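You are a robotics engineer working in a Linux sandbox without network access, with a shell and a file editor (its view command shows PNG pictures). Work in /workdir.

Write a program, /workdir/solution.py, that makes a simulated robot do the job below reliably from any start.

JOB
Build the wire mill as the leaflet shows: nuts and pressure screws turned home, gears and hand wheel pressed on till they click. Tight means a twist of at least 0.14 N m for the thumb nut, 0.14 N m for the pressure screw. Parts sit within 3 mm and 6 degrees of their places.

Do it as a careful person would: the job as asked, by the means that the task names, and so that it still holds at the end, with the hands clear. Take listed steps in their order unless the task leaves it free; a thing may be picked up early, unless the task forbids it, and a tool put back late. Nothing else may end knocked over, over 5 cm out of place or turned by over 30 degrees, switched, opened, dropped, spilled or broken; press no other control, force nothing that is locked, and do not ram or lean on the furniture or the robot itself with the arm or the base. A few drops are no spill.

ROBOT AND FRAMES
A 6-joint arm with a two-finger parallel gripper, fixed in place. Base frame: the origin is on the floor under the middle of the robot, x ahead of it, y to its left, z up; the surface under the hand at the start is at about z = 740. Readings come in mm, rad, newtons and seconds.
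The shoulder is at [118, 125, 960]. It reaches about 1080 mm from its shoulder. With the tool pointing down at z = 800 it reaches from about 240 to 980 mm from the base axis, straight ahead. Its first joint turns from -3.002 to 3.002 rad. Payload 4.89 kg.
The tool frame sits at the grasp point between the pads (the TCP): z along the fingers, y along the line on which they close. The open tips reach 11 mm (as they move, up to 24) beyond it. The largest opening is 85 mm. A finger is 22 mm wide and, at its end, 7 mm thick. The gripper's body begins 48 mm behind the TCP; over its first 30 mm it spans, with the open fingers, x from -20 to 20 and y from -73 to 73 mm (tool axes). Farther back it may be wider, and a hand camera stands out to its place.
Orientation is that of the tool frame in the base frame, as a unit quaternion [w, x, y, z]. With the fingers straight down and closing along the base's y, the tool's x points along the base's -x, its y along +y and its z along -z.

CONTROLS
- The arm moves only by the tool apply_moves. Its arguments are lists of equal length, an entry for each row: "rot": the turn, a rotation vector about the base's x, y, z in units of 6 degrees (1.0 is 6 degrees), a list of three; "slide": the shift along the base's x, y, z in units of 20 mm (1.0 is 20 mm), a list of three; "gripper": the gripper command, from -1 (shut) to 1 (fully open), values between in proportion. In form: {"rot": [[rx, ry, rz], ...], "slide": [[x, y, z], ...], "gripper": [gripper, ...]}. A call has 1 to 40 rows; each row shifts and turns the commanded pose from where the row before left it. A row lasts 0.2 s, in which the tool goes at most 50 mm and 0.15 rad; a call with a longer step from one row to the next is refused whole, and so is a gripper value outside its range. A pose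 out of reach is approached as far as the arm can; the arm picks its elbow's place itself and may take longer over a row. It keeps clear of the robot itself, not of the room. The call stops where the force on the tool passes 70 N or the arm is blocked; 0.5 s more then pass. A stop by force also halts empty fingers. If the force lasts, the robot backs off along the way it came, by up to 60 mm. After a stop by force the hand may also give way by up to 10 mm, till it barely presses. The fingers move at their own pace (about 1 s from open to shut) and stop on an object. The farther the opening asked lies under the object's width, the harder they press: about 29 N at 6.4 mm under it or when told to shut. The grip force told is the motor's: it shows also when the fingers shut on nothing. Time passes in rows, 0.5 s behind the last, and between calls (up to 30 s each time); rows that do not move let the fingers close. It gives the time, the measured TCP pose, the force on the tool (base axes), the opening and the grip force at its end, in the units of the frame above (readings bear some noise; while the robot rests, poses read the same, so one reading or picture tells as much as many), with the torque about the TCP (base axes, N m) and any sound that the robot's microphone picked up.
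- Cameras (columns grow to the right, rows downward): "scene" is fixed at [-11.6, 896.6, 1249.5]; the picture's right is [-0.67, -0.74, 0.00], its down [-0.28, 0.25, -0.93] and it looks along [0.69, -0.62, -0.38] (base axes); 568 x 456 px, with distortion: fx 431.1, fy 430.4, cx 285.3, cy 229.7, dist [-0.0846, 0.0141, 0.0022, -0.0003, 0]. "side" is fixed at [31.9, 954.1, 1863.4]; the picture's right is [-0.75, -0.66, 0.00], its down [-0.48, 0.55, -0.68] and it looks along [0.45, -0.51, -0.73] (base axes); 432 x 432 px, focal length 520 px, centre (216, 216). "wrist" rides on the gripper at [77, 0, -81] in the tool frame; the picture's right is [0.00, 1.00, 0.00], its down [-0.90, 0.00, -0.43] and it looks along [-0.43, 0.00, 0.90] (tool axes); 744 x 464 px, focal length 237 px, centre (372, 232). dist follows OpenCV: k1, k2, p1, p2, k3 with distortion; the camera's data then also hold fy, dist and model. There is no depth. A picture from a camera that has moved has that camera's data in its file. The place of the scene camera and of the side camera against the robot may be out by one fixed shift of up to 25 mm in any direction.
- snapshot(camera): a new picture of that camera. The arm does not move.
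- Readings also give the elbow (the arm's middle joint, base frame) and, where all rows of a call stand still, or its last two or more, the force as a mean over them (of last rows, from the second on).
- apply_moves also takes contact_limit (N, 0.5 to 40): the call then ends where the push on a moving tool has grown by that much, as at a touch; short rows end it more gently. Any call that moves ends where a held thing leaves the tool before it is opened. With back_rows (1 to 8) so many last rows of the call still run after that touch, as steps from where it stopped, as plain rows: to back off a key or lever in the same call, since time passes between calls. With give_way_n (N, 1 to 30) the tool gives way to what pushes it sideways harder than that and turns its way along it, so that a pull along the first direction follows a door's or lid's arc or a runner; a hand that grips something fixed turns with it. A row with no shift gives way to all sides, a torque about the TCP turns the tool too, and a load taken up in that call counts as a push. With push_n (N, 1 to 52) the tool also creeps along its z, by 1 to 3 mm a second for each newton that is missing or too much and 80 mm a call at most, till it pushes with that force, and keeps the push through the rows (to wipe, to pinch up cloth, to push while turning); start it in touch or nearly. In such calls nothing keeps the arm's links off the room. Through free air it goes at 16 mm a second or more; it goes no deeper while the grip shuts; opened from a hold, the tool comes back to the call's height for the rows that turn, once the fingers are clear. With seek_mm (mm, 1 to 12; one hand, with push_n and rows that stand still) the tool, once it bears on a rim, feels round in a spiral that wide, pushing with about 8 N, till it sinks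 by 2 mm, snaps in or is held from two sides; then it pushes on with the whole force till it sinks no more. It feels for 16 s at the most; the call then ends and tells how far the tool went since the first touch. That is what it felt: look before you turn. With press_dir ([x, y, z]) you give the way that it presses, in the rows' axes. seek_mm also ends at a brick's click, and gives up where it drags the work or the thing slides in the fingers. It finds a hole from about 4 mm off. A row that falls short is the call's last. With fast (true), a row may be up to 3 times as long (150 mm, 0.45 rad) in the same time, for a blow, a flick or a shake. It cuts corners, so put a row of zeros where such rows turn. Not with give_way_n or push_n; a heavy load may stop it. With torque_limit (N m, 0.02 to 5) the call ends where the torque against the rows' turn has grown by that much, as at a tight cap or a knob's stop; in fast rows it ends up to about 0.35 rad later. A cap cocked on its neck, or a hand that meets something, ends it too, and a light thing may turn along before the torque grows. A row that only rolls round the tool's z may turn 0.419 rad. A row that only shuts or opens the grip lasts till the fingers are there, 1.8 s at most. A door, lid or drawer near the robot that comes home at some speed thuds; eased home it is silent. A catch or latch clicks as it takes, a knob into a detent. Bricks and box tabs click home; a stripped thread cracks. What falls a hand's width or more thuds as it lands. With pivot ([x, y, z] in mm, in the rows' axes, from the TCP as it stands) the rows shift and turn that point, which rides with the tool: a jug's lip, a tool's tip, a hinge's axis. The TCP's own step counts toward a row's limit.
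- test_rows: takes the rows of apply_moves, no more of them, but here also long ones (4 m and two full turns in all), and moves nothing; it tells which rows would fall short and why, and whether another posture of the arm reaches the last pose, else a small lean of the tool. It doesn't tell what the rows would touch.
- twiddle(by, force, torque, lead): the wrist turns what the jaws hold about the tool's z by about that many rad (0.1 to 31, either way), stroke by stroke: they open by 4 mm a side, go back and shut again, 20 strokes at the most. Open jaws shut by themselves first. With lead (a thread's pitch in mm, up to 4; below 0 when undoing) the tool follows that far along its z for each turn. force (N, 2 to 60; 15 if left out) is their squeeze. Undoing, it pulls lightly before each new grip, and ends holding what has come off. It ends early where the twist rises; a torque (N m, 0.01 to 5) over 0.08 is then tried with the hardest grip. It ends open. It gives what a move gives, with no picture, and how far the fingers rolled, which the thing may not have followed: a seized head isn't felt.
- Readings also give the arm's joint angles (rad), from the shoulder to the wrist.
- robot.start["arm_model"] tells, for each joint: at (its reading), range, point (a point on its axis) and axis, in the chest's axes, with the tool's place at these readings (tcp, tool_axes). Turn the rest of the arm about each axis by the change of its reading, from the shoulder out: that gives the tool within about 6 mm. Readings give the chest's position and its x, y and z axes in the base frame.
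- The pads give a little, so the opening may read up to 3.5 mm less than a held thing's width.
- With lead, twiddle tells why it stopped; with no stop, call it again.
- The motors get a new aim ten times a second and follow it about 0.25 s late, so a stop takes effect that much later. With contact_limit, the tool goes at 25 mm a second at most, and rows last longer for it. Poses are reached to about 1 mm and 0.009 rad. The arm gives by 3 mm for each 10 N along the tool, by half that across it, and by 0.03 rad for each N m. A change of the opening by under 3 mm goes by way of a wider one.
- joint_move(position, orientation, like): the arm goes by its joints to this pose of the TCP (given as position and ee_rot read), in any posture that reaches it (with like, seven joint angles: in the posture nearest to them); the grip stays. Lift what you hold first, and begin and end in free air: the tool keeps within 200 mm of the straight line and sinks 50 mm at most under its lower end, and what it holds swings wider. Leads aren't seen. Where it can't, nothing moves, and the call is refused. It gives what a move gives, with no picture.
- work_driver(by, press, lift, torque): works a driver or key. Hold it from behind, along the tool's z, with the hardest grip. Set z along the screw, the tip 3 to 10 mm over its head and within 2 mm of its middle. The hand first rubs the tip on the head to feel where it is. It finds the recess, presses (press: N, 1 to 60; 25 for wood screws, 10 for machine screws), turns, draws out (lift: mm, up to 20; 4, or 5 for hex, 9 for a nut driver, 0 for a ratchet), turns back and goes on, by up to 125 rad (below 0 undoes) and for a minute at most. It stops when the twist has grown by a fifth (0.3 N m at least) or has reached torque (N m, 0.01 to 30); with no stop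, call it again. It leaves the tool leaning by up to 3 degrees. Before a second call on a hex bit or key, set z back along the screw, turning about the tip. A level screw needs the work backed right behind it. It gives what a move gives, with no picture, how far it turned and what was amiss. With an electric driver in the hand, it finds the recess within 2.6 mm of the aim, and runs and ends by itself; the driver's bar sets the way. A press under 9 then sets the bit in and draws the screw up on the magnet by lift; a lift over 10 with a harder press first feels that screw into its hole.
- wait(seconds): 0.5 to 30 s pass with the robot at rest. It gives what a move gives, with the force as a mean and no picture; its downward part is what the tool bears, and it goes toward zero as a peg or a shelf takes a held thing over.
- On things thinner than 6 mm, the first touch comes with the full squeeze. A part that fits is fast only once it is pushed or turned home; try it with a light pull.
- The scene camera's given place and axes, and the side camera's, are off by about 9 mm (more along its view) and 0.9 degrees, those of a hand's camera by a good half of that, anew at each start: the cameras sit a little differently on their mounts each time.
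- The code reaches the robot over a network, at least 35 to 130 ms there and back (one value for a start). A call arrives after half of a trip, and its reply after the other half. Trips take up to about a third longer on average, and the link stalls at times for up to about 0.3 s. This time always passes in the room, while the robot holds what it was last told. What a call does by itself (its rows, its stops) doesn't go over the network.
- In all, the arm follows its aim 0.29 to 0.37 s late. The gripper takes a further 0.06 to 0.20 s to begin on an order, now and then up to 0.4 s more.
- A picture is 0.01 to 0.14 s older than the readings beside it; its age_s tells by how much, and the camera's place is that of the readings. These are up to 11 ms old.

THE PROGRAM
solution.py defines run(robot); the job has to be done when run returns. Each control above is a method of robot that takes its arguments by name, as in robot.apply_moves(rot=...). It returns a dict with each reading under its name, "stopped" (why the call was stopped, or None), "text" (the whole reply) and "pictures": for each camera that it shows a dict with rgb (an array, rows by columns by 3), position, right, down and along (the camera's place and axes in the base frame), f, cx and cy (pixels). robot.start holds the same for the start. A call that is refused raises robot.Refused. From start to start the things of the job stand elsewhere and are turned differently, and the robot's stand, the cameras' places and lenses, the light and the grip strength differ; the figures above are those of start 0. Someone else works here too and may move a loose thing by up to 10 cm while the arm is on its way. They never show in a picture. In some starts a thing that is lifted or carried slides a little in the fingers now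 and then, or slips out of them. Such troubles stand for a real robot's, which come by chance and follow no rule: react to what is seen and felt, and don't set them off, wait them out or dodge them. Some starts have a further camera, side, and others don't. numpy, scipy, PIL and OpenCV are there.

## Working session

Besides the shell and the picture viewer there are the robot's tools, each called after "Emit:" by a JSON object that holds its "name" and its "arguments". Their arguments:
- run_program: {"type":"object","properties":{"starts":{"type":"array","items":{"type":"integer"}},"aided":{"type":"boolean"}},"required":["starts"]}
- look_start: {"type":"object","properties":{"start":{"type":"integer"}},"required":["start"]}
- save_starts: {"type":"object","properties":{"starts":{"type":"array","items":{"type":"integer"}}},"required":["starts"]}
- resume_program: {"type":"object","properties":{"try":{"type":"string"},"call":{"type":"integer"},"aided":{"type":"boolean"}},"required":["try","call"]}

Start 0 reads:
time_s: 0.0
position: [554.9, -80.1, 1082.1]
ee_rot: [0.0, 0.0, 1.0, 0.0]
contact_force: [0.1, -0.1, -0.1]
ft_torque: [-0.04, 0.0, -0.01]
finger_gap: 85.0
grip_force: 0.1
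joint angles: [-0.431, -0.01, 0.0, 1.737, 1.728, 1.571, -0.433]
elbow: [61.0, 10.2, 1381.9]
chest position: [0.0, -0.0, 959.9]
chest axes: [[1.0, 0.0004, 0.0], [-0.0004, 1.0, 0.0], [0.0, 0.0, 1.0]]
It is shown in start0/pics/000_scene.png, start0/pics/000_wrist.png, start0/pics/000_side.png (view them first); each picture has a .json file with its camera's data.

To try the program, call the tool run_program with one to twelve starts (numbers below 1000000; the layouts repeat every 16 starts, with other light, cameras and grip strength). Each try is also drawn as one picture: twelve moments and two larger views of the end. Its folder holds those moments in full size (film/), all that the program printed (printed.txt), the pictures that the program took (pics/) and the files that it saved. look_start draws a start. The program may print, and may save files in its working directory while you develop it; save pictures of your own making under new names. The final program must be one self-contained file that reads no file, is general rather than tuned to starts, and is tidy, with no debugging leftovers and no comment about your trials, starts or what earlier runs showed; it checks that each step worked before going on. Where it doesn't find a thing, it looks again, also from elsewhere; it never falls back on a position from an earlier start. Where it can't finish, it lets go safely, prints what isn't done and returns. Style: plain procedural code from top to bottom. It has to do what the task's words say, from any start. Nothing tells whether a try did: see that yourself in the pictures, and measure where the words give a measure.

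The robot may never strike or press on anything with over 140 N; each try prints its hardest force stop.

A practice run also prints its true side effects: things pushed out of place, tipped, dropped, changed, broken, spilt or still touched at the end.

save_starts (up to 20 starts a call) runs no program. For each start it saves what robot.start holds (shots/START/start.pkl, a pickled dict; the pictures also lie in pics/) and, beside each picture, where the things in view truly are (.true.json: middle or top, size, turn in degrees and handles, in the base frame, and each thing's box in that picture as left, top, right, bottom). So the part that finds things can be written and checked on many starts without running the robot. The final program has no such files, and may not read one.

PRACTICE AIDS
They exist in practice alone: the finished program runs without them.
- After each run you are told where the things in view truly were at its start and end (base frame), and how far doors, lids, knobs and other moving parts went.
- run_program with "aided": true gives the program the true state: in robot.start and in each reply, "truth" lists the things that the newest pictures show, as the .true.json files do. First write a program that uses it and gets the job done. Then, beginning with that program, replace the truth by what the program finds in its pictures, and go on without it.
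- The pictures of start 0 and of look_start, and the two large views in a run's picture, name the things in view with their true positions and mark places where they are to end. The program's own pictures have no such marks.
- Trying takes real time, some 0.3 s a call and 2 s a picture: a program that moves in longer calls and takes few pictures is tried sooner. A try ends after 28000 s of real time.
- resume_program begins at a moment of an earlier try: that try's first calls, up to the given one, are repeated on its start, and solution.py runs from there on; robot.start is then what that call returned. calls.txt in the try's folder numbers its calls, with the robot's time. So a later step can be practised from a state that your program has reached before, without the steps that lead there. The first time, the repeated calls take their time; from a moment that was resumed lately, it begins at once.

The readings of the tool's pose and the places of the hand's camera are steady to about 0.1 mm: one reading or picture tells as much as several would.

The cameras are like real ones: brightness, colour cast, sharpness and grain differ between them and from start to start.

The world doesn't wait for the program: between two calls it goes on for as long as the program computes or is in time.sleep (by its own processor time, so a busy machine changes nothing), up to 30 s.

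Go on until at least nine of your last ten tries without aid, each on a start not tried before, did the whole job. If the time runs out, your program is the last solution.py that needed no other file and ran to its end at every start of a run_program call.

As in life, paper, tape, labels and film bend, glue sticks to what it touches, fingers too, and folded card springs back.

```bash
cd /workdir; ls -laR . | head -50; cat start0/pics/*.json; nproc; free -g; python3 -V
```

```text
.:
total 16
drwxr-xr-x  4 agent agent 4096 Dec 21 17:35 .
drwxr-xr-x 22 root  root  4096 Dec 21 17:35 ..
drwxr-xr-x  2 agent agent 4096 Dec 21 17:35 pics
drwxr-xr-x  3 agent agent 4096 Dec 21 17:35 start0

./pics:
total 8
drwxr-xr-x 2 agent agent 4096 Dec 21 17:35 .
drwxr-xr-x 4 agent agent 4096 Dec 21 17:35 ..

./start0:
total 12
drwxr-xr-x 3 agent agent 4096 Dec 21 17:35 .
drwxr-xr-x 4 agent agent 4096 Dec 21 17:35 ..
drwxr-xr-x 2 agent agent 4096 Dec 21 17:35 pics

./start0/pics:
total 1036
drwxr-xr-x 2 agent agent   4096 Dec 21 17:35 .
drwxr-xr-x 3 agent agent   4096 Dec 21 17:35 ..
-rw-r--r-- 1 agent agent    274 Jan  1  1970 000_scene.json
-rw-r--r-- 1 agent agent 324458 Jan  1  1970 000_scene.png
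-rw-r--r-- 1 agent agent    195 Jan  1  1970 000_side.json
-rw-r--r-- 1 agent agent 288814 Jan  1  1970 000_side.png
-rw-r--r-- 1 agent agent    193 Jan  1  1970 000_wrist.json
-rw-r--r-- 1 agent agent 420689 Jan  1  1970 000_wrist.png
{"position": [-11.6, 896.6, 1249.5], "right": [-0.6718, -0.7408, 0.0], "down": [-0.279, 0.253, -0.9264], "along": [0.6862, -0.6223, -0.3767], "f": 431.1, "cx": 285.3, "cy": 229.7, "fy": 430.4, "dist": [-0.0846, 0.0141, 0.0022, -0.0003, 0], "model": "radial", "age_s": 0.085}{"position": [31.9, 954.1, 1863.4], "right": [-0.752, -0.6591, 0.0], "down": [-0.4834, 0.5515, -0.6798], "along": [0.4481, -0.5113, -0.7334], "f": 520.2, "cx": 216.0, "cy": 216.0, "age_s": 0.066}{"position": [477.9, -80.2, 1163.2], "right": [0.0002, 1.0, -0.0007], "down": [0.9028, 0.0002, 0.4301], "along": [0.4301, -0.0008, -0.9028], "f": 237.1, "cx": 372.0, "cy": 232.0, "age_s": 0.02}2
               total        used        free      shared  buff/cache   available
Mem:               3           0           3           0           0           3
Swap:              0           0           0
Python 3.13.15
```

View /workdir/start0/pics/000_scene.png

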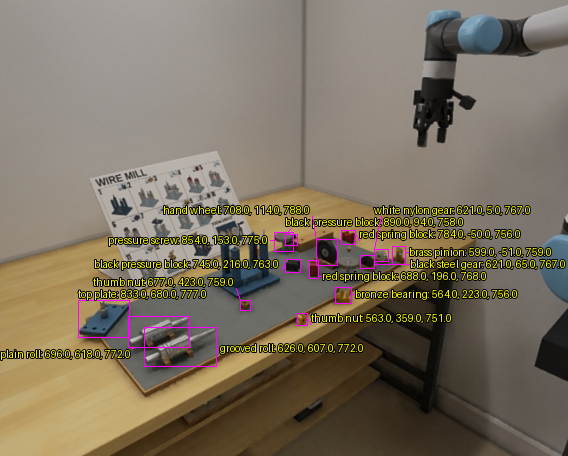

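View /workdir/start0/pics/000_wrist.png

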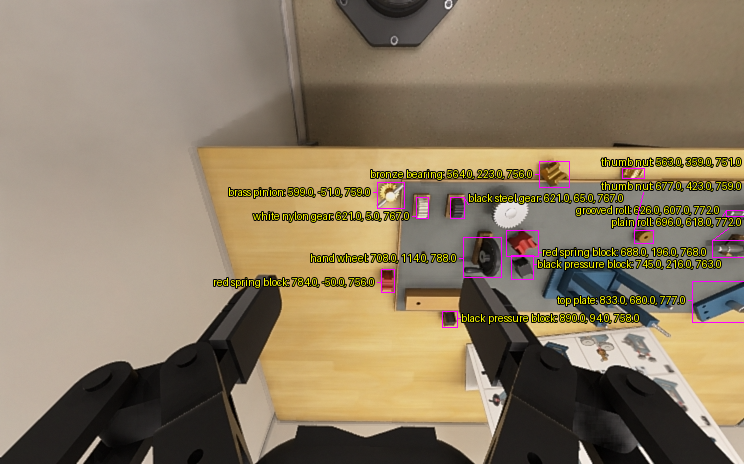

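View /workdir/start0/pics/000_side.png

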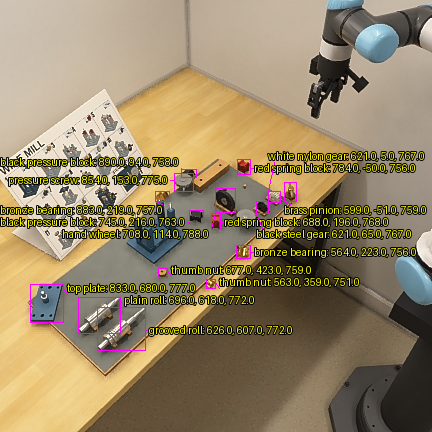

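Emit:
{"name": "save_starts", "arguments": {"starts": [0,1,2,3,4,5,6,7,8,9,10,11,12,13,14,15]}}

```text
shots/0: start.pkl, pics/000_scene.true.json, pics/000_wrist.true.json, pics/000_side.true.json
shots/1: start.pkl, pics/000_scene.true.json, pics/000_wrist.true.json, pics/000_side.true.json
shots/2: start.pkl, pics/000_scene.true.json, pics/000_wrist.true.json, pics/000_side.true.json
shots/3: start.pkl, pics/000_scene.true.json, pics/000_wrist.true.json, pics/000_side.true.json
shots/4: start.pkl, pics/000_scene.true.json, pics/000_wrist.true.json, pics/000_side.true.json
shots/5: start.pkl, pics/000_scene.true.json, pics/000_wrist.true.json, pics/000_side.true.json
shots/6: start.pkl, pics/000_scene.true.json, pics/000_wrist.true.json, pics/000_side.true.json
shots/7: start.pkl, pics/000_scene.true.json, pics/000_wrist.true.json, pics/000_side.true.json
shots/8: start.pkl, pics/000_scene.true.json, pics/000_wrist.true.json, pics/000_side.true.json
shots/9: start.pkl, pics/000_scene.true.json, pics/000_wrist.true.json, pics/000_side.true.json
shots/10: start.pkl, pics/000_scene.true.json, pics/000_wrist.true.json, pics/000_side.true.json
shots/11: start.pkl, pics/000_scene.true.json, pics/000_wrist.true.json, pics/000_side.true.json
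shots/12: start.pkl, pics/000_scene.true.json, pics/000_wrist.true.json, pics/000_side.true.json
shots/13: start.pkl, pics/000_scene.true.json, pics/000_wrist.true.json, pics/000_side.true.json
shots/14: start.pkl, pics/000_scene.true.json, pics/000_wrist.true.json, pics/000_side.true.json
shots/15: start.pkl, pics/000_scene.true.json, pics/000_wrist.true.json, pics/000_side.true.json
```

```bash
cd /workdir; ls -R shots/0; cat shots/0/pics/000_scene.true.json; echo; python3 -c "
import pickle
d=pickle.load(open('shots/0/start.pkl','rb'))
for k,v in d.items():
    if k=='pictures':
        for c,p in v.items(): print(c,{a:(b if a!='rgb' else b.shape) for a,b in p.items()})
    else: print(k,':',v)
"; pip list 2>/dev/null; which gcc g++ cc clang
```

```text
shots/0:
pics
start.pkl

shots/0/pics:
000_scene.json
000_scene.png
000_scene.true.json
000_side.json
000_side.png
000_side.true.json
000_wrist.json
000_wrist.png
000_wrist.true.json
{"time_s": 0.0, "things": [{"name": "bronze bearing", "centre": [564.0, 223.0, 756.0], "size": [23.0, 34.0, 17.0], "yaw": 124.0, "tilt": 24, "foot_top_z": [740.0, 772.0], "box": [335, 287, 351, 303]}, {"name": "bronze bearing", "centre": [883.0, 219.0, 757.0], "size": [23.0, 34.0, 17.0], "yaw": -81.0, "tilt": 33, "foot_top_z": [740.0, 775.0]}, {"name": "red spring block", "centre": [688.0, 196.0, 768.0], "size": [23.0, 34.0, 33.0], "yaw": -138.0, "tilt": 0, "foot_top_z": [752.0, 785.0], "box": [309, 260, 318, 278]}, {"name": "red spring block", "centre": [784.0, -50.0, 756.0], "size": [23.0, 34.0, 33.0], "yaw": -91.0, "tilt": 0, "foot_top_z": [740.0, 773.0], "box": [341, 230, 355, 244]}, {"name": "black pressure block", "centre": [745.0, 216.0, 763.0], "size": [23.0, 34.0, 23.0], "yaw": -60.0, "tilt": 0, "foot_top_z": [752.0, 775.0], "box":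 [285, 259, 300, 272]}, {"name": "black pressure block", "centre": [890.0, 94.0, 758.0], "size": [23.0, 34.0, 23.0], "yaw": 96.0, "tilt": 28, "foot_top_z": [740.0, 776.0], "box": [285, 234, 297, 245]}, {"name": "grooved roll", "centre": [626.0, 607.0, 772.0], "size": [32.0, 32.0, 146.0], "yaw": 0.0, "tilt": 90, "foot_top_z": [753.0, 790.0], "box": [144, 327, 216, 366]}, {"name": "plain roll", "centre": [696.0, 618.0, 772.0], "size": [32.0, 32.0, 125.0], "yaw": 0.0, "tilt": 90, "foot_top_z": [753.0, 790.0], "box": [128, 316, 189, 347]}, {"name": "top plate", "centre": [833.0, 680.0, 777.0], "size": [108.0, 58.0, 50.0], "yaw": 131.0, "tilt": 0, "foot_top_z": [752.0, 802.0], "box": [78, 300, 129, 337]}, {"name": "brass pinion", "centre": [599.0, -51.0, 759.0], "size": [30.0, 56.0, 38.0], "yaw": -136.0, "tilt": 0, "foot_top_z": [740.0, 778.0], "box": [392, 246, 405, 264]}, {"name": "black steel gear", "centre": [621.0, 65.0, 767.0], "size": [32.0, 32.0, 14.0], "yaw": 0.0, "tilt": 90, "foot_top_z": [748.0, 787.0], "box": [360, 255, 374, 268]}, {"name": "white nylon gear", "centre": [621.0, 5.0, 767.0], "size": [32.0, 32.0, 14.0], "yaw": 0.0, "tilt": 90, "foot_top_z": [748.0, 787.0], "box": [374, 249, 388, 261]}, {"name": "hand wheel", "centre": [708.0, 114.0, 788.0], "size": [72.0, 72.0, 43.0], "yaw": 180.0, "tilt": 90, "foot_top_z": [750.0, 825.0], "box": [316, 239, 337, 265]}, {"name": "thumb nut", "centre": [677.0, 423.0, 759.0], "size": [22.0, 22.0, 14.0], "yaw": 120.0, "tilt": 0, "foot_top_z": [752.0, 766.0], "box": [240, 300, 250, 310]}, {"name": "pressure screw", "centre": [854.0, 153.0, 775.0], "size": [51.0, 51.0, 45.0], "yaw": 122.0, "tilt": 0, "foot_top_z": [752.0, 797.0], "box": [274, 232, 293, 251]}, {"name": "thumb nut", "centre": [563.0, 359.0, 751.0], "size":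 [22.0, 22.0, 14.0], "yaw": -90.0, "tilt": 90, "foot_top_z": [737.0, 764.0], "box": [297, 313, 307, 325]}]}
stopped : None
text : time_s: 0.0
position: [554.9, -80.1, 1082.1]
ee_rot: [0.0, 0.0, 1.0, 0.0]
contact_force: [0.1, -0.1, -0.1]
ft_torque: [-0.04, 0.0, -0.01]
finger_gap: 85.0
grip_force: 0.1
joint angles: [-0.431, -0.01, 0.0, 1.737, 1.728, 1.571, -0.433]
elbow: [61.0, 10.2, 1381.9]
chest position: [0.0, -0.0, 959.9]
chest axes: [[1.0, 0.0004, 0.0], [-0.0004, 1.0, 0.0], [0.0, 0.0, 1.0]]
time_s : 0.0
position : [554.9, -80.1, 1082.1]
ee_rot : [0.0, 0.0, 1.0, 0.0]
contact_force : [0.1, -0.1, -0.1]
ft_torque : [-0.04, 0.0, -0.01]
finger_gap : 85.0
grip_force : 0.1
joint angles : [-0.431, -0.01, 0.0, 1.737, 1.728, 1.571, -0.433]
elbow : [61.0, 10.2, 1381.9]
chest position : [0.0, -0.0, 959.9]
chest axes : [[1.0, 0.0004, 0.0], [-0.0004, 1.0, 0.0], [0.0, 0.0, 1.0]]
scene {'position': array([ -11.6,  896.6, 1249.5]), 'right': array([-0.6718, -0.7408,  0.    ]), 'down': array([-0.279 ,  0.253 , -0.9264]), 'along': array([ 0.6862, -0.6223, -0.3767]), 'f': 431.1, 'cx': 285.3, 'cy': 229.7, 'fy': 430.4, 'dist': array([-0.0846,  0.0141,  0.0022, -0.0003,  0.    ]), 'model': 'radial', 'age_s': 0.085, 'rgb': (456, 568, 3)}
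wrist {'position': array([ 477.9,  -80.2, 1163.2]), 'right': array([ 2.e-04,  1.e+00, -7.e-04]), 'down': array([9.028e-01, 2.000e-04, 4.301e-01]), 'along': array([ 4.301e-01, -8.000e-04, -9.028e-01]), 'f': 237.1, 'cx': 372.0, 'cy': 232.0, 'age_s': 0.02, 'rgb': (464, 744, 3)}
side {'position': array([  31.9,  954.1, 1863.4]), 'right': array([-0.752 , -0.6591,  0.    ]), 'down': array([-0.4834,  0.5515, -0.6798]), 'along': array([ 0.4481, -0.5113, -0.7334]), 'f': 520.2, 'cx': 216.0, 'cy': 216.0, 'age_s': 0.066, 'rgb': (432, 432, 3)}
arm_model : {'at': [-0.43162, -0.00995, 0.0, 1.73695, 1.72718, 1.57097, -0.43197], 'range': [[-2.96706, 2.96706], [-1.65806, 1.95477], [0.0, 0.0], [0.03491, 2.86234], [-1.15192, 4.76475], [-2.96706, 2.96706], [-3.05433, 3.05433]], 'point': [[60.0, 0.0, 0.0], [117.7, 125.3, 0.0], [117.7, 125.3, 0.0], [59.1, 8.1, 425.0], [410.8, -153.9, 364.0], [463.9, -38.5, 364.0], [554.7, -80.3, 264.0]], 'axis': [[0.0, 0.0, 1.0], [0.4183, 0.9083, 0.0], [0.0, 0.0, 0.0], [0.4183, 0.9083, 0.0], [-0.4183, -0.9083, 0.0], [-0.9083, 0.4183, -0.0001], [0.0001, -0.0001, -1.0]], 'slides': [False, False, False, False, False, False, False], 'tcp': [554.8, -80.4, 122.0], 'tool_axes': [[-1.0, -0.0004, -0.0001], [-0.0004, 1.0, -0.0001], [0.0001, -0.0001, -1.0]]}which: no gcc in (/usr/local/sbin:/usr/local/bin:/usr/sbin:/usr/bin:/sbin:/bin)
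which: no g++ in (/usr/local/sbin:/usr/local/bin:/usr/sbin:/usr/bin:/sbin:/bin)
which: no cc in (/usr/local/sbin:/usr/local/bin:/usr/sbin:/usr/bin:/sbin:/bin)
which: no clang in (/usr/local/sbin:/usr/local/bin:/usr/sbin:/usr/bin:/sbin:/bin)
```

```bash
cd /workdir; python3 -c "
import json,pickle
for s in range(16):
    d=pickle.load(open(f'shots/{s}/start.pkl','rb'))
    print('=====',s,d['position'],d['chest position'],list(d['pictures']), d['joint angles'])
    seen={}
    for c in ['scene','wrist','side']:
        try: t=json.load(open(f'shots/{s}/pics/000_{c}.true.json'))
        except: continue
        for th in t['things']:
            seen[(th['name'],tuple(th['centre']))]=th
    for k,th in sorted(seen.items()):
        print('  ',th['name'],th['centre'],th['size'],th['yaw'],th['tilt'],th['foot_top_z'],{a:b for a,b in th.items() if a not in ('name','centre','size','yaw','tilt','foot_top_z','box')} or '')
"; python3 -c "
import numpy,scipy,cv2,PIL;print(numpy.__version__,scipy.__version__,cv2.__version__,PIL.__version__)"; python3 -c "help('modules')" 2>/dev/null | head -100
```

```text
===== 0 [554.9, -80.1, 1082.1] [0.0, -0.0, 959.9] ['scene', 'wrist', 'side'] [-0.431, -0.01, 0.0, 1.737, 1.728, 1.571, -0.433]
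   black pressure block [745.0, 216.0, 763.0] [23.0, 34.0, 23.0] -60.0 0 [752.0, 775.0] 
   black pressure block [890.0, 94.0, 758.0] [23.0, 34.0, 23.0] 96.0 28 [740.0, 776.0] 
   black steel gear [621.0, 65.0, 767.0] [32.0, 32.0, 14.0] 0.0 90 [748.0, 787.0] 
   brass pinion [599.0, -51.0, 759.0] [30.0, 56.0, 38.0] -136.0 0 [740.0, 778.0] 
   bronze bearing [564.0, 223.0, 756.0] [23.0, 34.0, 17.0] 124.0 24 [740.0, 772.0] 
   bronze bearing [883.0, 219.0, 757.0] [23.0, 34.0, 17.0] -81.0 33 [740.0, 775.0] 
   grooved roll [626.0, 607.0, 772.0] [32.0, 32.0, 146.0] 0.0 90 [753.0, 790.0] 
   hand wheel [708.0, 114.0, 788.0] [72.0, 72.0, 43.0] 180.0 90 [750.0, 825.0] 
   plain roll [696.0, 618.0, 772.0] [32.0, 32.0, 125.0] 0.0 90 [753.0, 790.0] 
   pressure screw [854.0, 153.0, 775.0] [51.0, 51.0, 45.0] 122.0 0 [752.0, 797.0] 
   red spring block [688.0, 196.0, 768.0] [23.0, 34.0, 33.0] -138.0 0 [752.0, 785.0] 
   red spring block [784.0, -50.0, 756.0] [23.0, 34.0, 33.0] -91.0 0 [740.0, 773.0] 
   thumb nut [563.0, 359.0, 751.0] [22.0, 22.0, 14.0] -90.0 90 [737.0, 764.0] 
   thumb nut [677.0, 423.0, 759.0] [22.0, 22.0, 14.0] 120.0 0 [752.0, 766.0] 
   top plate [833.0, 680.0, 777.0] [108.0, 58.0, 50.0] 131.0 0 [752.0, 802.0] 
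   white nylon gear [621.0, 5.0, 767.0] [32.0, 32.0, 14.0] 0.0 90 [748.0, 787.0] 
===== 1 [537.9, 97.3, 1030.1] [0.0, -0.1, 960.1] ['scene', 'wrist', 'side'] [-0.077, -0.014, 0.0, 1.878, 1.862, 1.571, -0.077]
   black pressure block [600.0, 297.0, 763.0] [23.0, 34.0, 23.0] -11.0 0 [752.0, 775.0] 
   black pressure block [661.0, 243.0, 763.0] [23.0, 34.0, 23.0] 76.0 0 [752.0, 775.0] 
   black steel gear [571.0, 115.0, 767.0] [32.0, 32.0, 14.0] 0.0 90 [748.0, 787.0] 
   brass pinion [722.0, 52.0, 771.0] [30.0, 56.0, 38.0] -31.0 0 [752.0, 790.0] 
   bronze bearing [521.0, 416.0, 759.0] [23.0, 34.0, 17.0] 116.0 36 [740.0, 778.0] 
   bronze bearing [628.0, 355.0, 760.0] [23.0, 34.0, 17.0] -127.0 0 [752.0, 769.0] 
   grooved roll [576.0, 657.0, 772.0] [32.0, 32.0, 146.0] 0.0 90 [753.0, 790.0] 
   hand wheel [658.0, 164.0, 788.0] [72.0, 72.0, 43.0] 180.0 90 [750.0, 825.0] 
   plain roll [646.0, 668.0, 772.0] [32.0, 32.0, 125.0] 0.0 90 [753.0, 790.0] 
   pressure screw [817.0, 153.0, 775.0] [51.0, 51.0, 45.0] 99.0 0 [752.0, 797.0] 
   red spring block [500.0, 239.0, 756.0] [23.0, 34.0, 33.0] 124.0 0 [740.0, 773.0] 
   red spring block [778.0, 251.0, 768.0] [23.0, 34.0, 33.0] 115.0 0 [752.0, 785.0] 
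   thumb nut [498.0, 627.0, 747.0] [22.0, 22.0, 14.0] 60.0 0 [740.0, 754.0] 
   thumb nut [806.0, 340.0, 759.0] [22.0, 22.0, 14.0] 82.0 0 [752.0, 766.0] 
   top plate [745.0, 710.0, 777.0] [108.0, 58.0, 50.0] -126.0 0 [752.0, 802.0] 
   white nylon gear [571.0, 55.0, 767.0] [32.0, 32.0, 14.0] 0.0 90 [748.0, 787.0] 
===== 2 [532.3, 176.2, 1035.4] [-0.1, 0.0, 960.1] ['scene', 'wrist', 'side'] [0.087, 0.021, 0.0, 1.827, 1.848, 1.571, 0.087]
   black pressure block [455.0, 79.0, 751.0] [23.0, 34.0, 23.0] -36.0 0 [740.0, 763.0] 
   black pressure block [657.0, 246.0, 763.0] [23.0, 34.0, 23.0] -56.0 0 [752.0, 775.0] 
   black steel gear [521.0, 65.0, 767.0] [32.0, 32.0, 14.0] 0.0 90 [748.0, 787.0] 
   brass pinion [493.0, 201.0, 771.0] [30.0, 56.0, 38.0] 169.0 0 [752.0, 790.0] 
   bronze bearing [451.0, 511.0, 748.0] [23.0, 34.0, 17.0] -162.0 0 [740.0, 757.0] 
   bronze bearing [735.0, 176.0, 760.0] [23.0, 34.0, 17.0] -74.0 0 [752.0, 769.0] 
   grooved roll [526.0, 607.0, 772.0] [32.0, 32.0, 146.0] 0.0 90 [753.0, 790.0] 
   hand wheel [608.0, 113.0, 788.0] [72.0, 72.0, 43.0] 180.0 90 [750.0, 825.0] 
   plain roll [596.0, 617.0, 772.0] [32.0, 32.0, 125.0] 0.0 90 [753.0, 790.0] 
   pressure screw [763.0, 4.0, 775.0] [51.0, 51.0, 45.0] -53.0 0 [752.0, 797.0] 
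   red spring block [598.0, 199.0, 768.0] [23.0, 34.0, 33.0] -125.0 0 [752.0, 785.0] 
   red spring block [686.0, -72.0, 756.0] [23.0, 34.0, 33.0] 177.0 0 [740.0, 773.0] 
   thumb nut [584.0, 402.0, 759.0] [22.0, 22.0, 14.0] -115.0 0 [752.0, 766.0] 
   thumb nut [735.0, 509.0, 759.0] [22.0, 22.0, 14.0] 71.0 0 [752.0, 766.0] 
   top plate [733.0, 615.0, 777.0] [108.0, 58.0, 50.0] -131.0 0 [752.0, 802.0] 
   white nylon gear [521.0, 5.0, 767.0] [32.0, 32.0, 14.0] 0.0 90 [748.0, 787.0] 
===== 3 [235.4, 525.7, 1066.3] [-0.2, 0.1, 960.0] ['scene', 'wrist', 'side'] [1.005, 0.124, 0.0, 1.635, 1.759, 1.571, 1.005]
   black pressure block [509.0, 283.0, 758.0] [23.0, 34.0, 23.0] 79.0 25 [740.0, 775.0] 
   black pressure block [543.0, 145.0, 763.0] [23.0, 34.0, 23.0] 154.0 0 [752.0, 775.0] 
   black steel gear [571.0, 65.0, 767.0] [32.0, 32.0, 14.0] 0.0 90 [748.0, 787.0] 
   brass pinion [819.0, -49.0, 759.0] [30.0, 56.0, 38.0] 102.0 0 [740.0, 778.0] 
   bronze bearing [502.0, 452.0, 748.0] [23.0, 34.0, 17.0] -99.0 0 [740.0, 757.0] 
   bronze bearing [502.0, 501.0, 748.0] [23.0, 34.0, 17.0] 131.0 0 [740.0, 757.0] 
   grooved roll [576.0, 607.0, 772.0] [32.0, 32.0, 146.0] 0.0 90 [753.0, 790.0] 
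   hand wheel [658.0, 113.0, 788.0] [72.0, 72.0, 43.0] 180.0 90 [750.0, 825.0] 
   plain roll [646.0, 618.0, 772.0] [32.0, 32.0, 125.0] 0.0 90 [753.0, 790.0] 
   pressure screw [613.0, 350.0, 775.0] [51.0, 51.0, 45.0] 49.0 0 [752.0, 797.0] 
   red spring block [729.0, 166.0, 768.0] [23.0, 34.0, 33.0] 80.0 0 [752.0, 785.0] 
   red spring block [757.0, 567.0, 768.0] [23.0, 34.0, 33.0] -121.0 0 [752.0, 785.0] 
   thumb nut [504.0, 399.0, 747.0] [22.0, 22.0, 14.0] 177.0 0 [740.0, 754.0] 
   thumb nut [655.0, 227.0, 759.0] [22.0, 22.0, 14.0] -12.0 0 [752.0, 766.0] 
   top plate [772.0, 702.0, 777.0] [108.0, 58.0, 50.0] 57.0 0 [752.0, 802.0] 
   white nylon gear [571.0, 5.0, 767.0] [32.0, 32.0, 14.0] 0.0 90 [748.0, 787.0] 
===== 4 [552.4, 94.0, 1032.7] [-0.2, 0.1, 960.3] ['scene', 'wrist', 'side'] [-0.082, 0.016, 0.0, 1.84, 1.855, 1.571, -0.082]
   black pressure block [621.0, -54.0, 751.0] [23.0, 34.0, 23.0] -47.0 0 [740.0, 763.0] 
   black pressure block [633.0, 413.0, 763.0] [23.0, 34.0, 23.0] 100.0 0 [752.0, 775.0] 
   black steel gear [621.0, 65.0, 767.0] [32.0, 32.0, 14.0] 0.0 90 [748.0, 787.0] 
   brass pinion [706.0, -82.0, 753.0] [30.0, 56.0, 38.0] -45.0 102 [728.0, 777.0] 
   bronze bearing [562.0, 632.0, 756.0] [23.0, 34.0, 17.0] 117.0 22 [740.0, 771.0] 
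   bronze bearing [566.0, 296.0, 756.0] [23.0, 34.0, 17.0] 98.0 28 [740.0, 772.0] 
   grooved roll [626.0, 607.0, 772.0] [32.0, 32.0, 146.0] 0.0 90 [753.0, 790.0] 
   hand wheel [708.0, 114.0, 788.0] [72.0, 72.0, 43.0] 180.0 90 [750.0, 825.0] 
   plain roll [696.0, 618.0, 772.0] [32.0, 32.0, 125.0] 0.0 90 [753.0, 790.0] 
   pressure screw [851.0, 88.0, 775.0] [51.0, 51.0, 45.0] -108.0 0 [752.0, 797.0] 
   red spring block [542.0, 377.0, 751.0] [23.0, 34.0, 33.0] -166.0 90 [740.0, 763.0] 
   red spring block [556.0, 336.0, 762.0] [23.0, 34.0, 33.0] -90.0 22 [740.0, 783.0] 
   thumb nut [682.0, 346.0, 759.0] [22.0, 22.0, 14.0] -14.0 0 [752.0, 766.0] 
   thumb nut [710.0, 486.0, 759.0] [22.0, 22.0, 14.0] -37.0 0 [752.0, 766.0] 
   top plate [785.0, 602.0, 777.0] [108.0, 58.0, 50.0] -64.0 0 [752.0, 802.0] 
   white nylon gear [621.0, 5.0, 767.0] [32.0, 32.0, 14.0] 0.0 90 [748.0, 787.0] 
===== 5 [412.2, 251.2, 1045.1] [-0.1, 0.1, 959.9] ['scene', 'wrist', 'side'] [0.305, -0.164, 0.0, 1.972, 1.808, 1.571, 0.305]
   black pressure block [407.0, 84.0, 757.0] [23.0, 34.0, 23.0] -106.0 24 [740.0, 775.0] 
   black pressure block [417.0, 231.0, 758.0] [23.0, 34.0, 23.0] 63.0 30 [740.0, 777.0] 
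   black steel gear [471.0, 165.0, 767.0] [32.0, 32.0, 14.0] 0.0 90 [748.0, 787.0] 
   brass pinion [509.0, 278.0, 771.0] [30.0, 56.0, 38.0] -109.0 0 [752.0, 790.0] 
   bronze bearing [505.0, 458.0, 760.0] [23.0, 34.0, 17.0] -9.0 0 [752.0, 769.0] 
   bronze bearing [586.0, 327.0, 760.0] [23.0, 34.0, 17.0] 64.0 0 [752.0, 769.0] 
   grooved roll [476.0, 707.0, 772.0] [32.0, 32.0, 146.0] 0.0 90 [753.0, 790.0] 
   hand wheel [558.0, 213.0, 788.0] [72.0, 72.0, 43.0] 180.0 90 [750.0, 825.0] 
   plain roll [546.0, 717.0, 772.0] [32.0, 32.0, 125.0] 0.0 90 [753.0, 790.0] 
   pressure screw [591.0, 96.0, 775.0] [51.0, 51.0, 45.0] -113.0 0 [752.0, 797.0] 
   red spring block [389.0, 473.0, 751.0] [23.0, 34.0, 33.0] 148.0 90 [740.0, 763.0] 
   red spring block [402.0, 647.0, 756.0] [23.0, 34.0, 33.0] -89.0 0 [740.0, 773.0] 
   thumb nut [530.0, 528.0, 759.0] [22.0, 22.0, 14.0] -85.0 0 [752.0, 766.0] 
   thumb nut [655.0, 568.0, 759.0] [22.0, 22.0, 14.0] -4.0 0 [752.0, 766.0] 
   top plate [706.0, 744.0, 777.0] [108.0, 58.0, 50.0] 132.0 0 [752.0, 802.0] 
   white nylon gear [471.0, 105.0, 767.0] [32.0, 32.0, 14.0] 0.0 90 [748.0, 787.0] 
===== 6 [175.6, 407.5, 1071.5] [-0.1, -0.0, 960.0] ['scene', 'wrist', 'side'] [0.972, -0.201, 0.0, 1.934, 1.731, 1.571, 0.972]
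   black pressure block [443.0, 165.0, 751.0] [23.0, 34.0, 23.0] 37.0 90 [740.0, 763.0] 
   black pressure block [737.0, 525.0, 763.0] [23.0, 34.0, 23.0] -106.0 0 [752.0, 775.0] 
   black steel gear [521.0, 65.0, 767.0] [32.0, 32.0, 14.0] 0.0 90 [748.0, 787.0] 
   brass pinion [613.0, -22.0, 771.0] [30.0, 56.0, 38.0] 55.0 0 [752.0, 790.0] 
   bronze bearing [454.0, 530.0, 748.0] [23.0, 34.0, 17.0] -123.0 0 [740.0, 757.0] 
   bronze bearing [617.0, 224.0, 760.0] [23.0, 34.0, 17.0] -127.0 0 [752.0, 769.0] 
   grooved roll [526.0, 607.0, 772.0] [32.0, 32.0, 146.0] 0.0 90 [753.0, 790.0] 
   hand wheel [608.0, 113.0, 788.0] [72.0, 72.0, 43.0] 180.0 90 [750.0, 825.0] 
   plain roll [596.0, 618.0, 772.0] [32.0, 32.0, 125.0] 0.0 90 [753.0, 790.0] 
   pressure screw [710.0, -82.0, 763.0] [51.0, 51.0, 45.0] -116.0 0 [740.0, 785.0] 
   red spring block [438.0, 233.0, 751.0] [23.0, 34.0, 33.0] 92.0 90 [740.0, 763.0] 
   red spring block [703.0, 191.0, 768.0] [23.0, 34.0, 33.0] -2.0 0 [752.0, 785.0] 
   thumb nut [584.0, 523.0, 759.0] [22.0, 22.0, 14.0] 60.0 0 [752.0, 766.0] 
   thumb nut [663.0, 563.0, 759.0] [22.0, 22.0, 14.0] -131.0 0 [752.0, 766.0] 
   top plate [741.0, 692.0, 777.0] [108.0, 58.0, 50.0] -3.0 0 [752.0, 802.0] 
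   white nylon gear [521.0, 5.0, 767.0] [32.0, 32.0, 14.0] 0.0 90 [748.0, 787.0] 
===== 7 [519.6, 162.2, 1046.1] [0.1, -0.1, 959.9] ['scene', 'wrist', 'side'] [0.061, -0.026, 0.0, 1.847, 1.82, 1.571, 0.061]
   black pressure block [424.0, -290.0, 751.0] [23.0, 34.0, 23.0] 131.0 0 [740.0, 763.0] 
   black pressure block [706.0, -62.0, 763.0] [23.0, 34.0, 23.0] -157.0 0 [752.0, 775.0] 
   black steel gear [520.0, -287.0, 767.0] [32.0, 32.0, 14.0] -45.0 90 [748.0, 787.0] 
   brass pinion [650.0, -103.0, 771.0] [30.0, 56.0, 38.0] -107.0 0 [752.0, 790.0] 
   bronze bearing [655.0, -386.0, 760.0] [23.0, 34.0, 17.0] 135.0 0 [752.0, 769.0] 
   bronze bearing [1071.0, 93.0, 756.0] [23.0, 34.0, 17.0] 120.0 24 [740.0, 771.0] 
   grooved roll [907.0, 92.0, 772.0] [32.0, 32.0, 146.0] -45.0 90 [753.0, 790.0] 
   hand wheel [616.0, -314.0, 788.0] [72.0, 72.0, 43.0] 135.0 90 [750.0, 825.0] 
   plain roll [964.0, 50.0, 772.0] [32.0, 32.0, 125.0] -45.0 90 [753.0, 790.0] 
   pressure screw [698.0, -448.0, 775.0] [51.0, 51.0, 45.0] 55.0 0 [752.0, 797.0] 
   red spring block [746.0, -142.0, 768.0] [23.0, 34.0, 33.0] 40.0 0 [752.0, 785.0] 
   red spring block [936.0, -153.0, 768.0] [23.0, 34.0, 33.0] 106.0 0 [752.0, 785.0] 
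   thumb nut [748.0, 30.0, 751.0] [22.0, 22.0, 14.0] 68.0 90 [736.0, 766.0] 
   thumb nut [782.0, -349.0, 759.0] [22.0, 22.0, 14.0] -42.0 0 [752.0, 766.0] 
   top plate [1023.0, -15.0, 777.0] [108.0, 58.0, 50.0] 66.0 0 [752.0, 802.0] 
   white nylon gear [478.0, -330.0, 767.0] [32.0, 32.0, 14.0] -45.0 90 [748.0, 787.0] 
===== 8 [529.5, -70.0, 1020.0] [-0.0, 0.1, 960.0] ['scene', 'wrist', 'side'] [-0.435, -0.04, 0.0, 1.929, 1.888, 1.571, -0.435]
   black pressure block [490.0, 538.0, 751.0] [23.0, 34.0, 23.0] 10.0 0 [740.0, 763.0] 
   black pressure block [647.0, 449.0, 763.0] [23.0, 34.0, 23.0] 158.0 0 [752.0, 775.0] 
   black steel gear [571.0, 65.0, 767.0] [32.0, 32.0, 14.0] 0.0 90 [748.0, 787.0] 
   brass pinion [617.0, -82.0, 759.0] [30.0, 56.0, 38.0] 36.0 0 [740.0, 778.0] 
   bronze bearing [533.0, 164.0, 760.0] [23.0, 34.0, 17.0] -33.0 0 [752.0, 769.0] 
   bronze bearing [697.0, 601.0, 760.0] [23.0, 34.0, 17.0] -79.0 0 [752.0, 769.0] 
   grooved roll [576.0, 607.0, 772.0] [32.0, 32.0, 146.0] 0.0 90 [753.0, 790.0] 
   hand wheel [658.0, 114.0, 788.0] [72.0, 72.0, 43.0] 180.0 90 [750.0, 825.0] 
   plain roll [646.0, 618.0, 772.0] [32.0, 32.0, 125.0] 0.0 90 [753.0, 790.0] 
   pressure screw [820.0, -16.0, 775.0] [51.0, 51.0, 45.0] 14.0 0 [752.0, 797.0] 
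   red spring block [613.0, 213.0, 768.0] [23.0, 34.0, 33.0] 46.0 0 [752.0, 785.0] 
   red spring block [717.0, 499.0, 768.0] [23.0, 34.0, 33.0] -61.0 0 [752.0, 785.0] 
   thumb nut [494.0, 353.0, 747.0] [22.0, 22.0, 14.0] -86.0 0 [740.0, 754.0] 
   thumb nut [802.0, 690.0, 759.0] [22.0, 22.0, 14.0] -105.0 0 [752.0, 766.0] 
   top plate [761.0, 605.0, 777.0] [108.0, 58.0, 50.0] -90.0 0 [752.0, 802.0] 
   white nylon gear [571.0, 5.0, 767.0] [32.0, 32.0, 14.0] 0.0 90 [748.0, 787.0] 
===== 9 [559.1, 41.6, 1037.0] [0.2, 0.1, 960.0] ['scene', 'wrist', 'side'] [-0.188, 0.012, 0.0, 1.833, 1.845, 1.571, -0.188]
   black pressure block [515.0, 467.0, 763.0] [23.0, 34.0, 23.0] -133.0 0 [752.0, 775.0] 
   black pressure block [748.0, 281.0, 763.0] [23.0, 34.0, 23.0] 158.0 0 [752.0, 775.0] 
   black steel gear [747.0, 132.0, 767.0] [32.0, 32.0, 14.0] 45.0 90 [748.0, 787.0] 
   brass pinion [919.0, 98.0, 753.0] [30.0, 56.0, 38.0] -94.0 102 [728.0, 777.0] 
   bronze bearing [532.0, 737.0, 748.0] [23.0, 34.0, 17.0] -39.0 0 [740.0, 757.0] 
   bronze bearing [762.0, 454.0, 760.0] [23.0, 34.0, 17.0] -56.0 0 [752.0, 769.0] 
   grooved roll [367.0, 518.0, 772.0] [32.0, 32.0, 146.0] 45.0 90 [753.0, 790.0] 
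   hand wheel [774.0, 227.0, 788.0] [72.0, 72.0, 43.0] -135.0 90 [750.0, 825.0] 
   plain roll [409.0, 575.0, 772.0] [32.0, 32.0, 125.0] 45.0 90 [753.0, 790.0] 
   pressure screw [833.0, 49.0, 763.0] [51.0, 51.0, 45.0] -178.0 0 [740.0, 785.0] 
   red spring block [406.0, 368.0, 757.0] [23.0, 34.0, 33.0] 97.0 90 [740.0, 774.0] 
   red spring block [698.0, 180.0, 768.0] [23.0, 34.0, 33.0] 8.0 0 [752.0, 785.0] 
   thumb nut [431.0, 704.0, 759.0] [22.0, 22.0, 14.0] 124.0 0 [752.0, 766.0] 
   thumb nut [645.0, 618.0, 751.0] [22.0, 22.0, 14.0] -28.0 90 [738.0, 763.0] 
   top plate [499.0, 648.0, 777.0] [108.0, 58.0, 50.0] -45.0 0 [752.0, 802.0] 
   white nylon gear [789.0, 89.0, 767.0] [32.0, 32.0, 14.0] 45.0 90 [748.0, 787.0] 
===== 10 [635.7, -110.6, 1063.2] [-0.1, -0.1, 959.9] ['scene', 'wrist', 'side'] [-0.421, 0.201, 0.0, 1.552, 1.754, 1.571, -0.421]
   black pressure block [638.0, 446.0, 763.0] [23.0, 34.0, 23.0] -96.0 0 [752.0, 775.0] 
   black pressure block [781.0, 255.0, 763.0] [23.0, 34.0, 23.0] -85.0 0 [752.0, 775.0] 
   black steel gear [571.0, 65.0, 767.0] [32.0, 32.0, 14.0] 0.0 90 [748.0, 787.0] 
   brass pinion [516.0, -50.0, 759.0] [30.0, 56.0, 38.0] -67.0 0 [740.0, 778.0] 
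   bronze bearing [502.0, 386.0, 751.0] [23.0, 34.0, 17.0] 157.0 90 [740.0, 763.0] 
   bronze bearing [558.0, 281.0, 760.0] [23.0, 34.0, 17.0] -157.0 0 [752.0, 769.0] 
   grooved roll [576.0, 607.0, 772.0] [32.0, 32.0, 146.0] 0.0 90 [753.0, 790.0] 
   hand wheel [658.0, 114.0, 788.0] [72.0, 72.0, 43.0] 180.0 90 [750.0, 825.0] 
   plain roll [646.0, 618.0, 772.0] [32.0, 32.0, 125.0] 0.0 90 [753.0, 790.0] 
   pressure screw [847.0, -37.0, 763.0] [51.0, 51.0, 45.0] 10.0 0 [740.0, 785.0] 
   red spring block [505.0, 453.0, 756.0] [23.0, 34.0, 33.0] -123.0 0 [740.0, 773.0] 
   red spring block [760.0, 457.0, 768.0] [23.0, 34.0, 33.0] -38.0 0 [752.0, 785.0] 
   thumb nut [511.0, 657.0, 751.0] [22.0, 22.0, 14.0] 91.0 90 [735.0, 766.0] 
   thumb nut [763.0, 548.0, 759.0] [22.0, 22.0, 14.0] 95.0 0 [752.0, 766.0] 
   top plate [805.0, 644.0, 777.0] [108.0, 58.0, 50.0] 73.0 0 [752.0, 802.0] 
   white nylon gear [571.0, 5.0, 767.0] [32.0, 32.0, 14.0] 0.0 90 [748.0, 787.0] 
===== 11 [316.4, 498.7, 1068.2] [0.2, -0.0, 959.9] ['scene', 'wrist', 'side'] [0.853, 0.14, 0.0, 1.613, 1.752, 1.571, 0.853]
   black pressure block [569.0, 444.0, 761.0] [23.0, 34.0, 23.0] 129.0 35 [740.0, 782.0] 
   black pressure block [765.0, 465.0, 763.0] [23.0, 34.0, 23.0] 43.0 0 [752.0, 775.0] 
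   black steel gear [621.0, 65.0, 767.0] [32.0, 32.0, 14.0] 0.0 90 [748.0, 787.0] 
   brass pinion [667.0, -72.0, 759.0] [30.0, 56.0, 38.0] -177.0 0 [740.0, 778.0] 
   bronze bearing [565.0, 338.0, 756.0] [23.0, 34.0, 17.0] 145.0 37 [740.0, 773.0] 
   bronze bearing [868.0, 392.0, 760.0] [23.0, 34.0, 17.0] 15.0 0 [752.0, 769.0] 
   grooved roll [626.0, 607.0, 772.0] [32.0, 32.0, 146.0] 0.0 90 [753.0, 790.0] 
   hand wheel [708.0, 113.0, 788.0] [72.0, 72.0, 43.0] 180.0 90 [750.0, 825.0] 
   plain roll [696.0, 618.0, 772.0] [32.0, 32.0, 125.0] 0.0 90 [753.0, 790.0] 
   pressure screw [764.0, 236.0, 775.0] [51.0, 51.0, 45.0] 119.0 0 [752.0, 797.0] 
   red spring block [857.0, 462.0, 768.0] [23.0, 34.0, 33.0] 62.0 0 [752.0, 785.0] 
   red spring block [860.0, 339.0, 768.0] [23.0, 34.0, 33.0] -176.0 0 [752.0, 785.0] 
   thumb nut [620.0, 341.0, 759.0] [22.0, 22.0, 14.0] -68.0 0 [752.0, 766.0] 
   thumb nut [679.0, 314.0, 759.0] [22.0, 22.0, 14.0] 41.0 0 [752.0, 766.0] 
   top plate [837.0, 667.0, 777.0] [108.0, 58.0, 50.0] 134.0 0 [752.0, 802.0] 
   white nylon gear [621.0, 5.0, 767.0] [32.0, 32.0, 14.0] 0.0 90 [748.0, 787.0] 
===== 12 [333.0, -326.6, 1095.4] [0.2, -0.1, 960.0] ['scene', 'wrist', 'side'] [-1.194, -0.204, 0.0, 1.874, 1.67, 1.573, -1.196]
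   black pressure block [887.0, -273.0, 763.0] [23.0, 34.0, 23.0] 9.0 0 [752.0, 775.0] 
   black pressure block [950.0, -48.0, 763.0] [23.0, 34.0, 23.0] 98.0 0 [752.0, 775.0] 
   black steel gear [520.0, -287.0, 767.0] [32.0, 32.0, 14.0] -45.0 90 [748.0, 787.0] 
   brass pinion [488.0, -437.0, 759.0] [30.0, 56.0, 38.0] 98.0 0 [740.0, 778.0] 
   bronze bearing [816.0, 96.0, 754.0] [23.0, 34.0, 17.0] -70.0 37 [740.0, 767.0] 
   bronze bearing [1087.0, -112.0, 754.0] [23.0, 34.0, 17.0] -165.0 21 [740.0, 768.0] 
   grooved roll [907.0, 92.0, 772.0] [32.0, 32.0, 146.0] -45.0 90 [753.0, 790.0] 
   hand wheel [616.0, -314.0, 788.0] [72.0, 72.0, 43.0] 135.0 90 [750.0, 825.0] 
   plain roll [964.0, 50.0, 772.0] [32.0, 32.0, 125.0] -45.0 90 [753.0, 790.0] 
   pressure screw [439.0, -281.0, 763.0] [51.0, 51.0, 45.0] 143.0 0 [740.0, 785.0] 
   red spring block [504.0, -210.0, 756.0] [23.0, 34.0, 33.0] 60.0 0 [740.0, 773.0] 
   red spring block [825.0, -14.0, 768.0] [23.0, 34.0, 33.0] -59.0 0 [752.0, 785.0] 
   thumb nut [799.0, -89.0, 759.0] [22.0, 22.0, 14.0] -86.0 0 [752.0, 766.0] 
   thumb nut [855.0, -65.0, 759.0] [22.0, 22.0, 14.0] 98.0 0 [752.0, 766.0] 
   top plate [1071.0, -24.0, 777.0] [108.0, 58.0, 50.0] -129.0 0 [752.0, 802.0] 
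   white nylon gear [478.0, -330.0, 767.0] [32.0, 32.0, 14.0] -45.0 90 [748.0, 787.0] 
===== 13 [470.9, 418.5, 1084.1] [-0.0, -0.1, 959.9] ['scene', 'wrist', 'side'] [0.564, 0.195, 0.0, 1.506, 1.702, 1.571, 0.564]
   black pressure block [485.0, 249.0, 763.0] [23.0, 34.0, 23.0] -20.0 0 [752.0, 775.0] 
   black pressure block [713.0, 267.0, 763.0] [23.0, 34.0, 23.0] -149.0 0 [752.0, 775.0] 
   black steel gear [471.0, 165.0, 767.0] [32.0, 32.0, 14.0] 0.0 90 [748.0, 787.0] 
   brass pinion [432.0, 265.0, 771.0] [30.0, 56.0, 38.0] 160.0 0 [752.0, 790.0] 
   bronze bearing [399.0, 560.0, 748.0] [23.0, 34.0, 17.0] -133.0 0 [740.0, 757.0] 
   bronze bearing [594.0, 761.0, 760.0] [23.0, 34.0, 17.0] -4.0 0 [752.0, 769.0] 
   grooved roll [476.0, 707.0, 772.0] [32.0, 32.0, 146.0] 0.0 90 [753.0, 790.0] 
   hand wheel [558.0, 213.0, 788.0] [72.0, 72.0, 43.0] 180.0 90 [750.0, 825.0] 
   plain roll [546.0, 717.0, 772.0] [32.0, 32.0, 125.0] 0.0 90 [753.0, 790.0] 
   pressure screw [767.0, 79.0, 763.0] [51.0, 51.0, 45.0] 115.0 0 [740.0, 785.0] 
   red spring block [389.0, 745.0, 756.0] [23.0, 34.0, 33.0] -1.0 0 [740.0, 773.0] 
   red spring block [584.0, 272.0, 768.0] [23.0, 34.0, 33.0] 161.0 0 [752.0, 785.0] 
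   thumb nut [400.0, 444.0, 747.0] [22.0, 22.0, 14.0] 140.0 0 [740.0, 754.0] 
   thumb nut [662.0, 659.0, 759.0] [22.0, 22.0, 14.0] -139.0 0 [752.0, 766.0] 
   top plate [717.0, 746.0, 777.0] [108.0, 58.0, 50.0] -159.0 0 [752.0, 802.0] 
   white nylon gear [471.0, 105.0, 767.0] [32.0, 32.0, 14.0] 0.0 90 [748.0, 787.0] 
===== 14 [431.8, 448.8, 1088.5] [0.1, 0.2, 960.1] ['scene', 'wrist', 'side'] [0.646, 0.185, 0.0, 1.506, 1.691, 1.571, 0.646]
   black pressure block [483.0, 228.0, 763.0] [23.0, 34.0, 23.0] -178.0 0 [752.0, 775.0] 
   black pressure block [773.0, 180.0, 763.0] [23.0, 34.0, 23.0] 119.0 0 [752.0, 775.0] 
   black steel gear [521.0, 65.0, 767.0] [32.0, 32.0, 14.0] 0.0 90 [748.0, 787.0] 
   brass pinion [450.0, 144.0, 759.0] [30.0, 56.0, 38.0] -166.0 0 [740.0, 778.0] 
   bronze bearing [620.0, 43.0, 760.0] [23.0, 34.0, 17.0] -8.0 0 [752.0, 769.0] 
   bronze bearing [640.0, 249.0, 760.0] [23.0, 34.0, 17.0] -134.0 0 [752.0, 769.0] 
   grooved roll [526.0, 607.0, 772.0] [32.0, 32.0, 146.0] 0.0 90 [753.0, 790.0] 
   hand wheel [608.0, 114.0, 788.0] [72.0, 72.0, 43.0] 180.0 90 [750.0, 825.0] 
   plain roll [596.0, 618.0, 772.0] [32.0, 32.0, 125.0] 0.0 90 [753.0, 790.0] 
   pressure screw [537.0, 336.0, 775.0] [51.0, 51.0, 45.0] -178.0 0 [752.0, 797.0] 
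   red spring block [709.0, 236.0, 768.0] [23.0, 34.0, 33.0] 79.0 0 [752.0, 785.0] 
   red spring block [774.0, 539.0, 768.0] [23.0, 34.0, 33.0] 142.0 0 [752.0, 785.0] 
   thumb nut [580.0, 226.0, 759.0] [22.0, 22.0, 14.0] 105.0 0 [752.0, 766.0] 
   thumb nut [589.0, 502.0, 759.0] [22.0, 22.0, 14.0] 80.0 0 [752.0, 766.0] 
   top plate [692.0, 639.0, 777.0] [108.0, 58.0, 50.0] 61.0 0 [752.0, 802.0] 
   white nylon gear [521.0, 5.0, 767.0] [32.0, 32.0, 14.0] 0.0 90 [748.0, 787.0] 
===== 15 [332.5, 300.0, 1084.9] [0.1, -0.0, 960.0] ['scene', 'wrist', 'side'] [0.497, -0.255, 0.0, 1.939, 1.684, 1.571, 0.497]
   black pressure block [587.0, 221.0, 763.0] [23.0, 34.0, 23.0] 55.0 0 [752.0, 775.0] 
   black pressure block [720.0, 149.0, 763.0] [23.0, 34.0, 23.0] 110.0 0 [752.0, 775.0] 
   black steel gear [571.0, 165.0, 767.0] [32.0, 32.0, 14.0] 0.0 90 [748.0, 787.0] 
   brass pinion [825.0, 38.0, 753.0] [30.0, 56.0, 38.0] -34.0 102 [728.0, 777.0] 
   bronze bearing [668.0, 591.0, 760.0] [23.0, 34.0, 17.0] -155.0 0 [752.0, 769.0] 
   bronze bearing [753.0, 552.0, 760.0] [23.0, 34.0, 17.0] -101.0 0 [752.0, 769.0] 
   grooved roll [576.0, 707.0, 772.0] [32.0, 32.0, 146.0] 0.0 90 [753.0, 790.0] 
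   hand wheel [658.0, 214.0, 788.0] [72.0, 72.0, 43.0] 180.0 90 [750.0, 825.0] 
   plain roll [646.0, 718.0, 772.0] [32.0, 32.0, 125.0] 0.0 90 [753.0, 790.0] 
   pressure screw [517.0, 228.0, 763.0] [51.0, 51.0, 45.0] 69.0 0 [740.0, 785.0] 
   red spring block [638.0, 845.0, 751.0] [23.0, 34.0, 33.0] 117.0 90 [740.0, 763.0] 
   red spring block [792.0, 281.0, 768.0] [23.0, 34.0, 33.0] -90.0 0 [752.0, 785.0] 
   thumb nut [635.0, 455.0, 759.0] [22.0, 22.0, 14.0] -35.0 0 [752.0, 766.0] 
   thumb nut [647.0, 289.0, 759.0] [22.0, 22.0, 14.0] 8.0 0 [752.0, 766.0] 
   top plate [733.0, 744.0, 777.0] [108.0, 58.0, 50.0] -54.0 0 [752.0, 802.0] 
   white nylon gear [571.0, 105.0, 767.0] [32.0, 32.0, 14.0] 0.0 90 [748.0, 787.0] 
2.3.5 1.16.1 4.12.0 12.3.0

Please wait a moment while I gather a list of all available modules...

OpenGL              _stat               fcntl               readline
PIL                 _statistics         filecmp             reprlib
__future__          _string             fileinput           resource
__hello__           _strptime           fnmatch             rlcompleter
__phello__          _struct             fractions           robot_link
_abc                _suggestions        fsspec              runpy
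_aix_support        _symtable           ftplib              sched
_android_support    _sysconfig          functools           scipy
_apple_support      _sysconfigdata__linux_x86_64-linux-gnu gc                  secrets
_ast                _testbuffer         genericpath         select
_asyncio            _testcapi           getopt              selectors
_bisect             _testclinic         getpass             shelve
_blake2             _testclinic_limited gettext             shlex
_bz2                _testexternalinspection glfw                shutil
_codecs             _testimportmultiple glob                signal
_codecs_cn          _testinternalcapi   graphlib            site
_codecs_hk          _testlimitedcapi    grp                 smtplib
_codecs_iso2022     _testmultiphase     gzip                socket
_codecs_jp          _testsinglephase    hashlib             socketserver
_codecs_kr          _thread             heapq               sqlite3
_codecs_tw          _threading_local    hmac                sre_compile
_collections        _tokenize           html                sre_constants
_collections_abc    _tracemalloc        http                sre_parse
_colorize           _typing             idlelib             ssl
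_compat_pickle      _uuid               imaplib             stat
_compression        _warnings           importlib           statistics
_contextvars        _weakref            importlib_resources string
_csv                _weakrefset         inspect             stringprep
_ctypes             _xxtestfuzz         io                  struct
_ctypes_test        _zoneinfo           ipaddress           subprocess
_curses             abc                 itertools           symtable
_curses_panel       absl                json                sys
_datetime           antigravity         keyword             sysconfig
_dbm                argparse            linecache           syslog
_decimal            array               locale              tabnanny
_elementtree        ast                 logging             tarfile
_functools          asyncio             lzma                tempfile
_gdbm               atexit              mailbox             termios
_hashlib            base64              marshal             test
_heapq              bdb                 math                textwrap
_imp                binascii            mimetypes           this
_interpchannels     bisect              mmap                threading
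_interpqueues       builtins            modulefinder        time
_interpreters       bz2                 mujoco              timeit
_io                 cProfile            multiprocessing     tkinter
_ios_support        calendar            netrc               token
_json               cmath               ntpath              tokenize
_locale             cmd                 nturl2path          tomllib
_lsprof             code                numbers             trace
_lzma               codecs              numpy               traceback
_markupbase         codeop              opcode              tracemalloc
_md5                collections         operator            tty
_multibytecodec     colorsys            optparse            turtle
_multiprocessing    compileall          os                  turtledemo
_opcode             concurrent          pathlib             types
_opcode_metadata    configparser        pdb                 typing
_operator           contextlib          pickle              typing_extensions
_osx_support        contextvars         pickletools         unicodedata
_pickle             copy                pkgutil             unittest
_posixshmem         copyreg             platform            urllib
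_posixsubprocess    csv                 plistlib            uuid
_py_abc             ctypes              poplib              venv
_pydatetime         curses              posix               warnings
_pydecimal          cv2                 posixpath           wave
_pyio               dataclasses         pprint              weakref
_pylong             datetime            profile             webbrowser
_pyrepl             dbm                 pstats              wsgiref
_queue              decimal             pty                 xml
_random             difflib             pwd                 xmlrpc
_sha1               dis                 py_compile          xxlimited
_sha2               doctest             pyclbr              xxlimited_35
_sha3               email               pydoc               xxsubtype
_signal             encodings           pydoc_data          zipapp
_sitebuiltins       ensurepip           pyexpat             zipfile
_socket             enum                queue               zipimport
_sqlite3            errno               quopri              zipp
_sre                etils               random              zlib
_ssl                faulthandler        re                  zoneinfo

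Enter any module name to get more help.  Or, type "modules spam" to search
for modules whose name or summary contain the string "spam".
```

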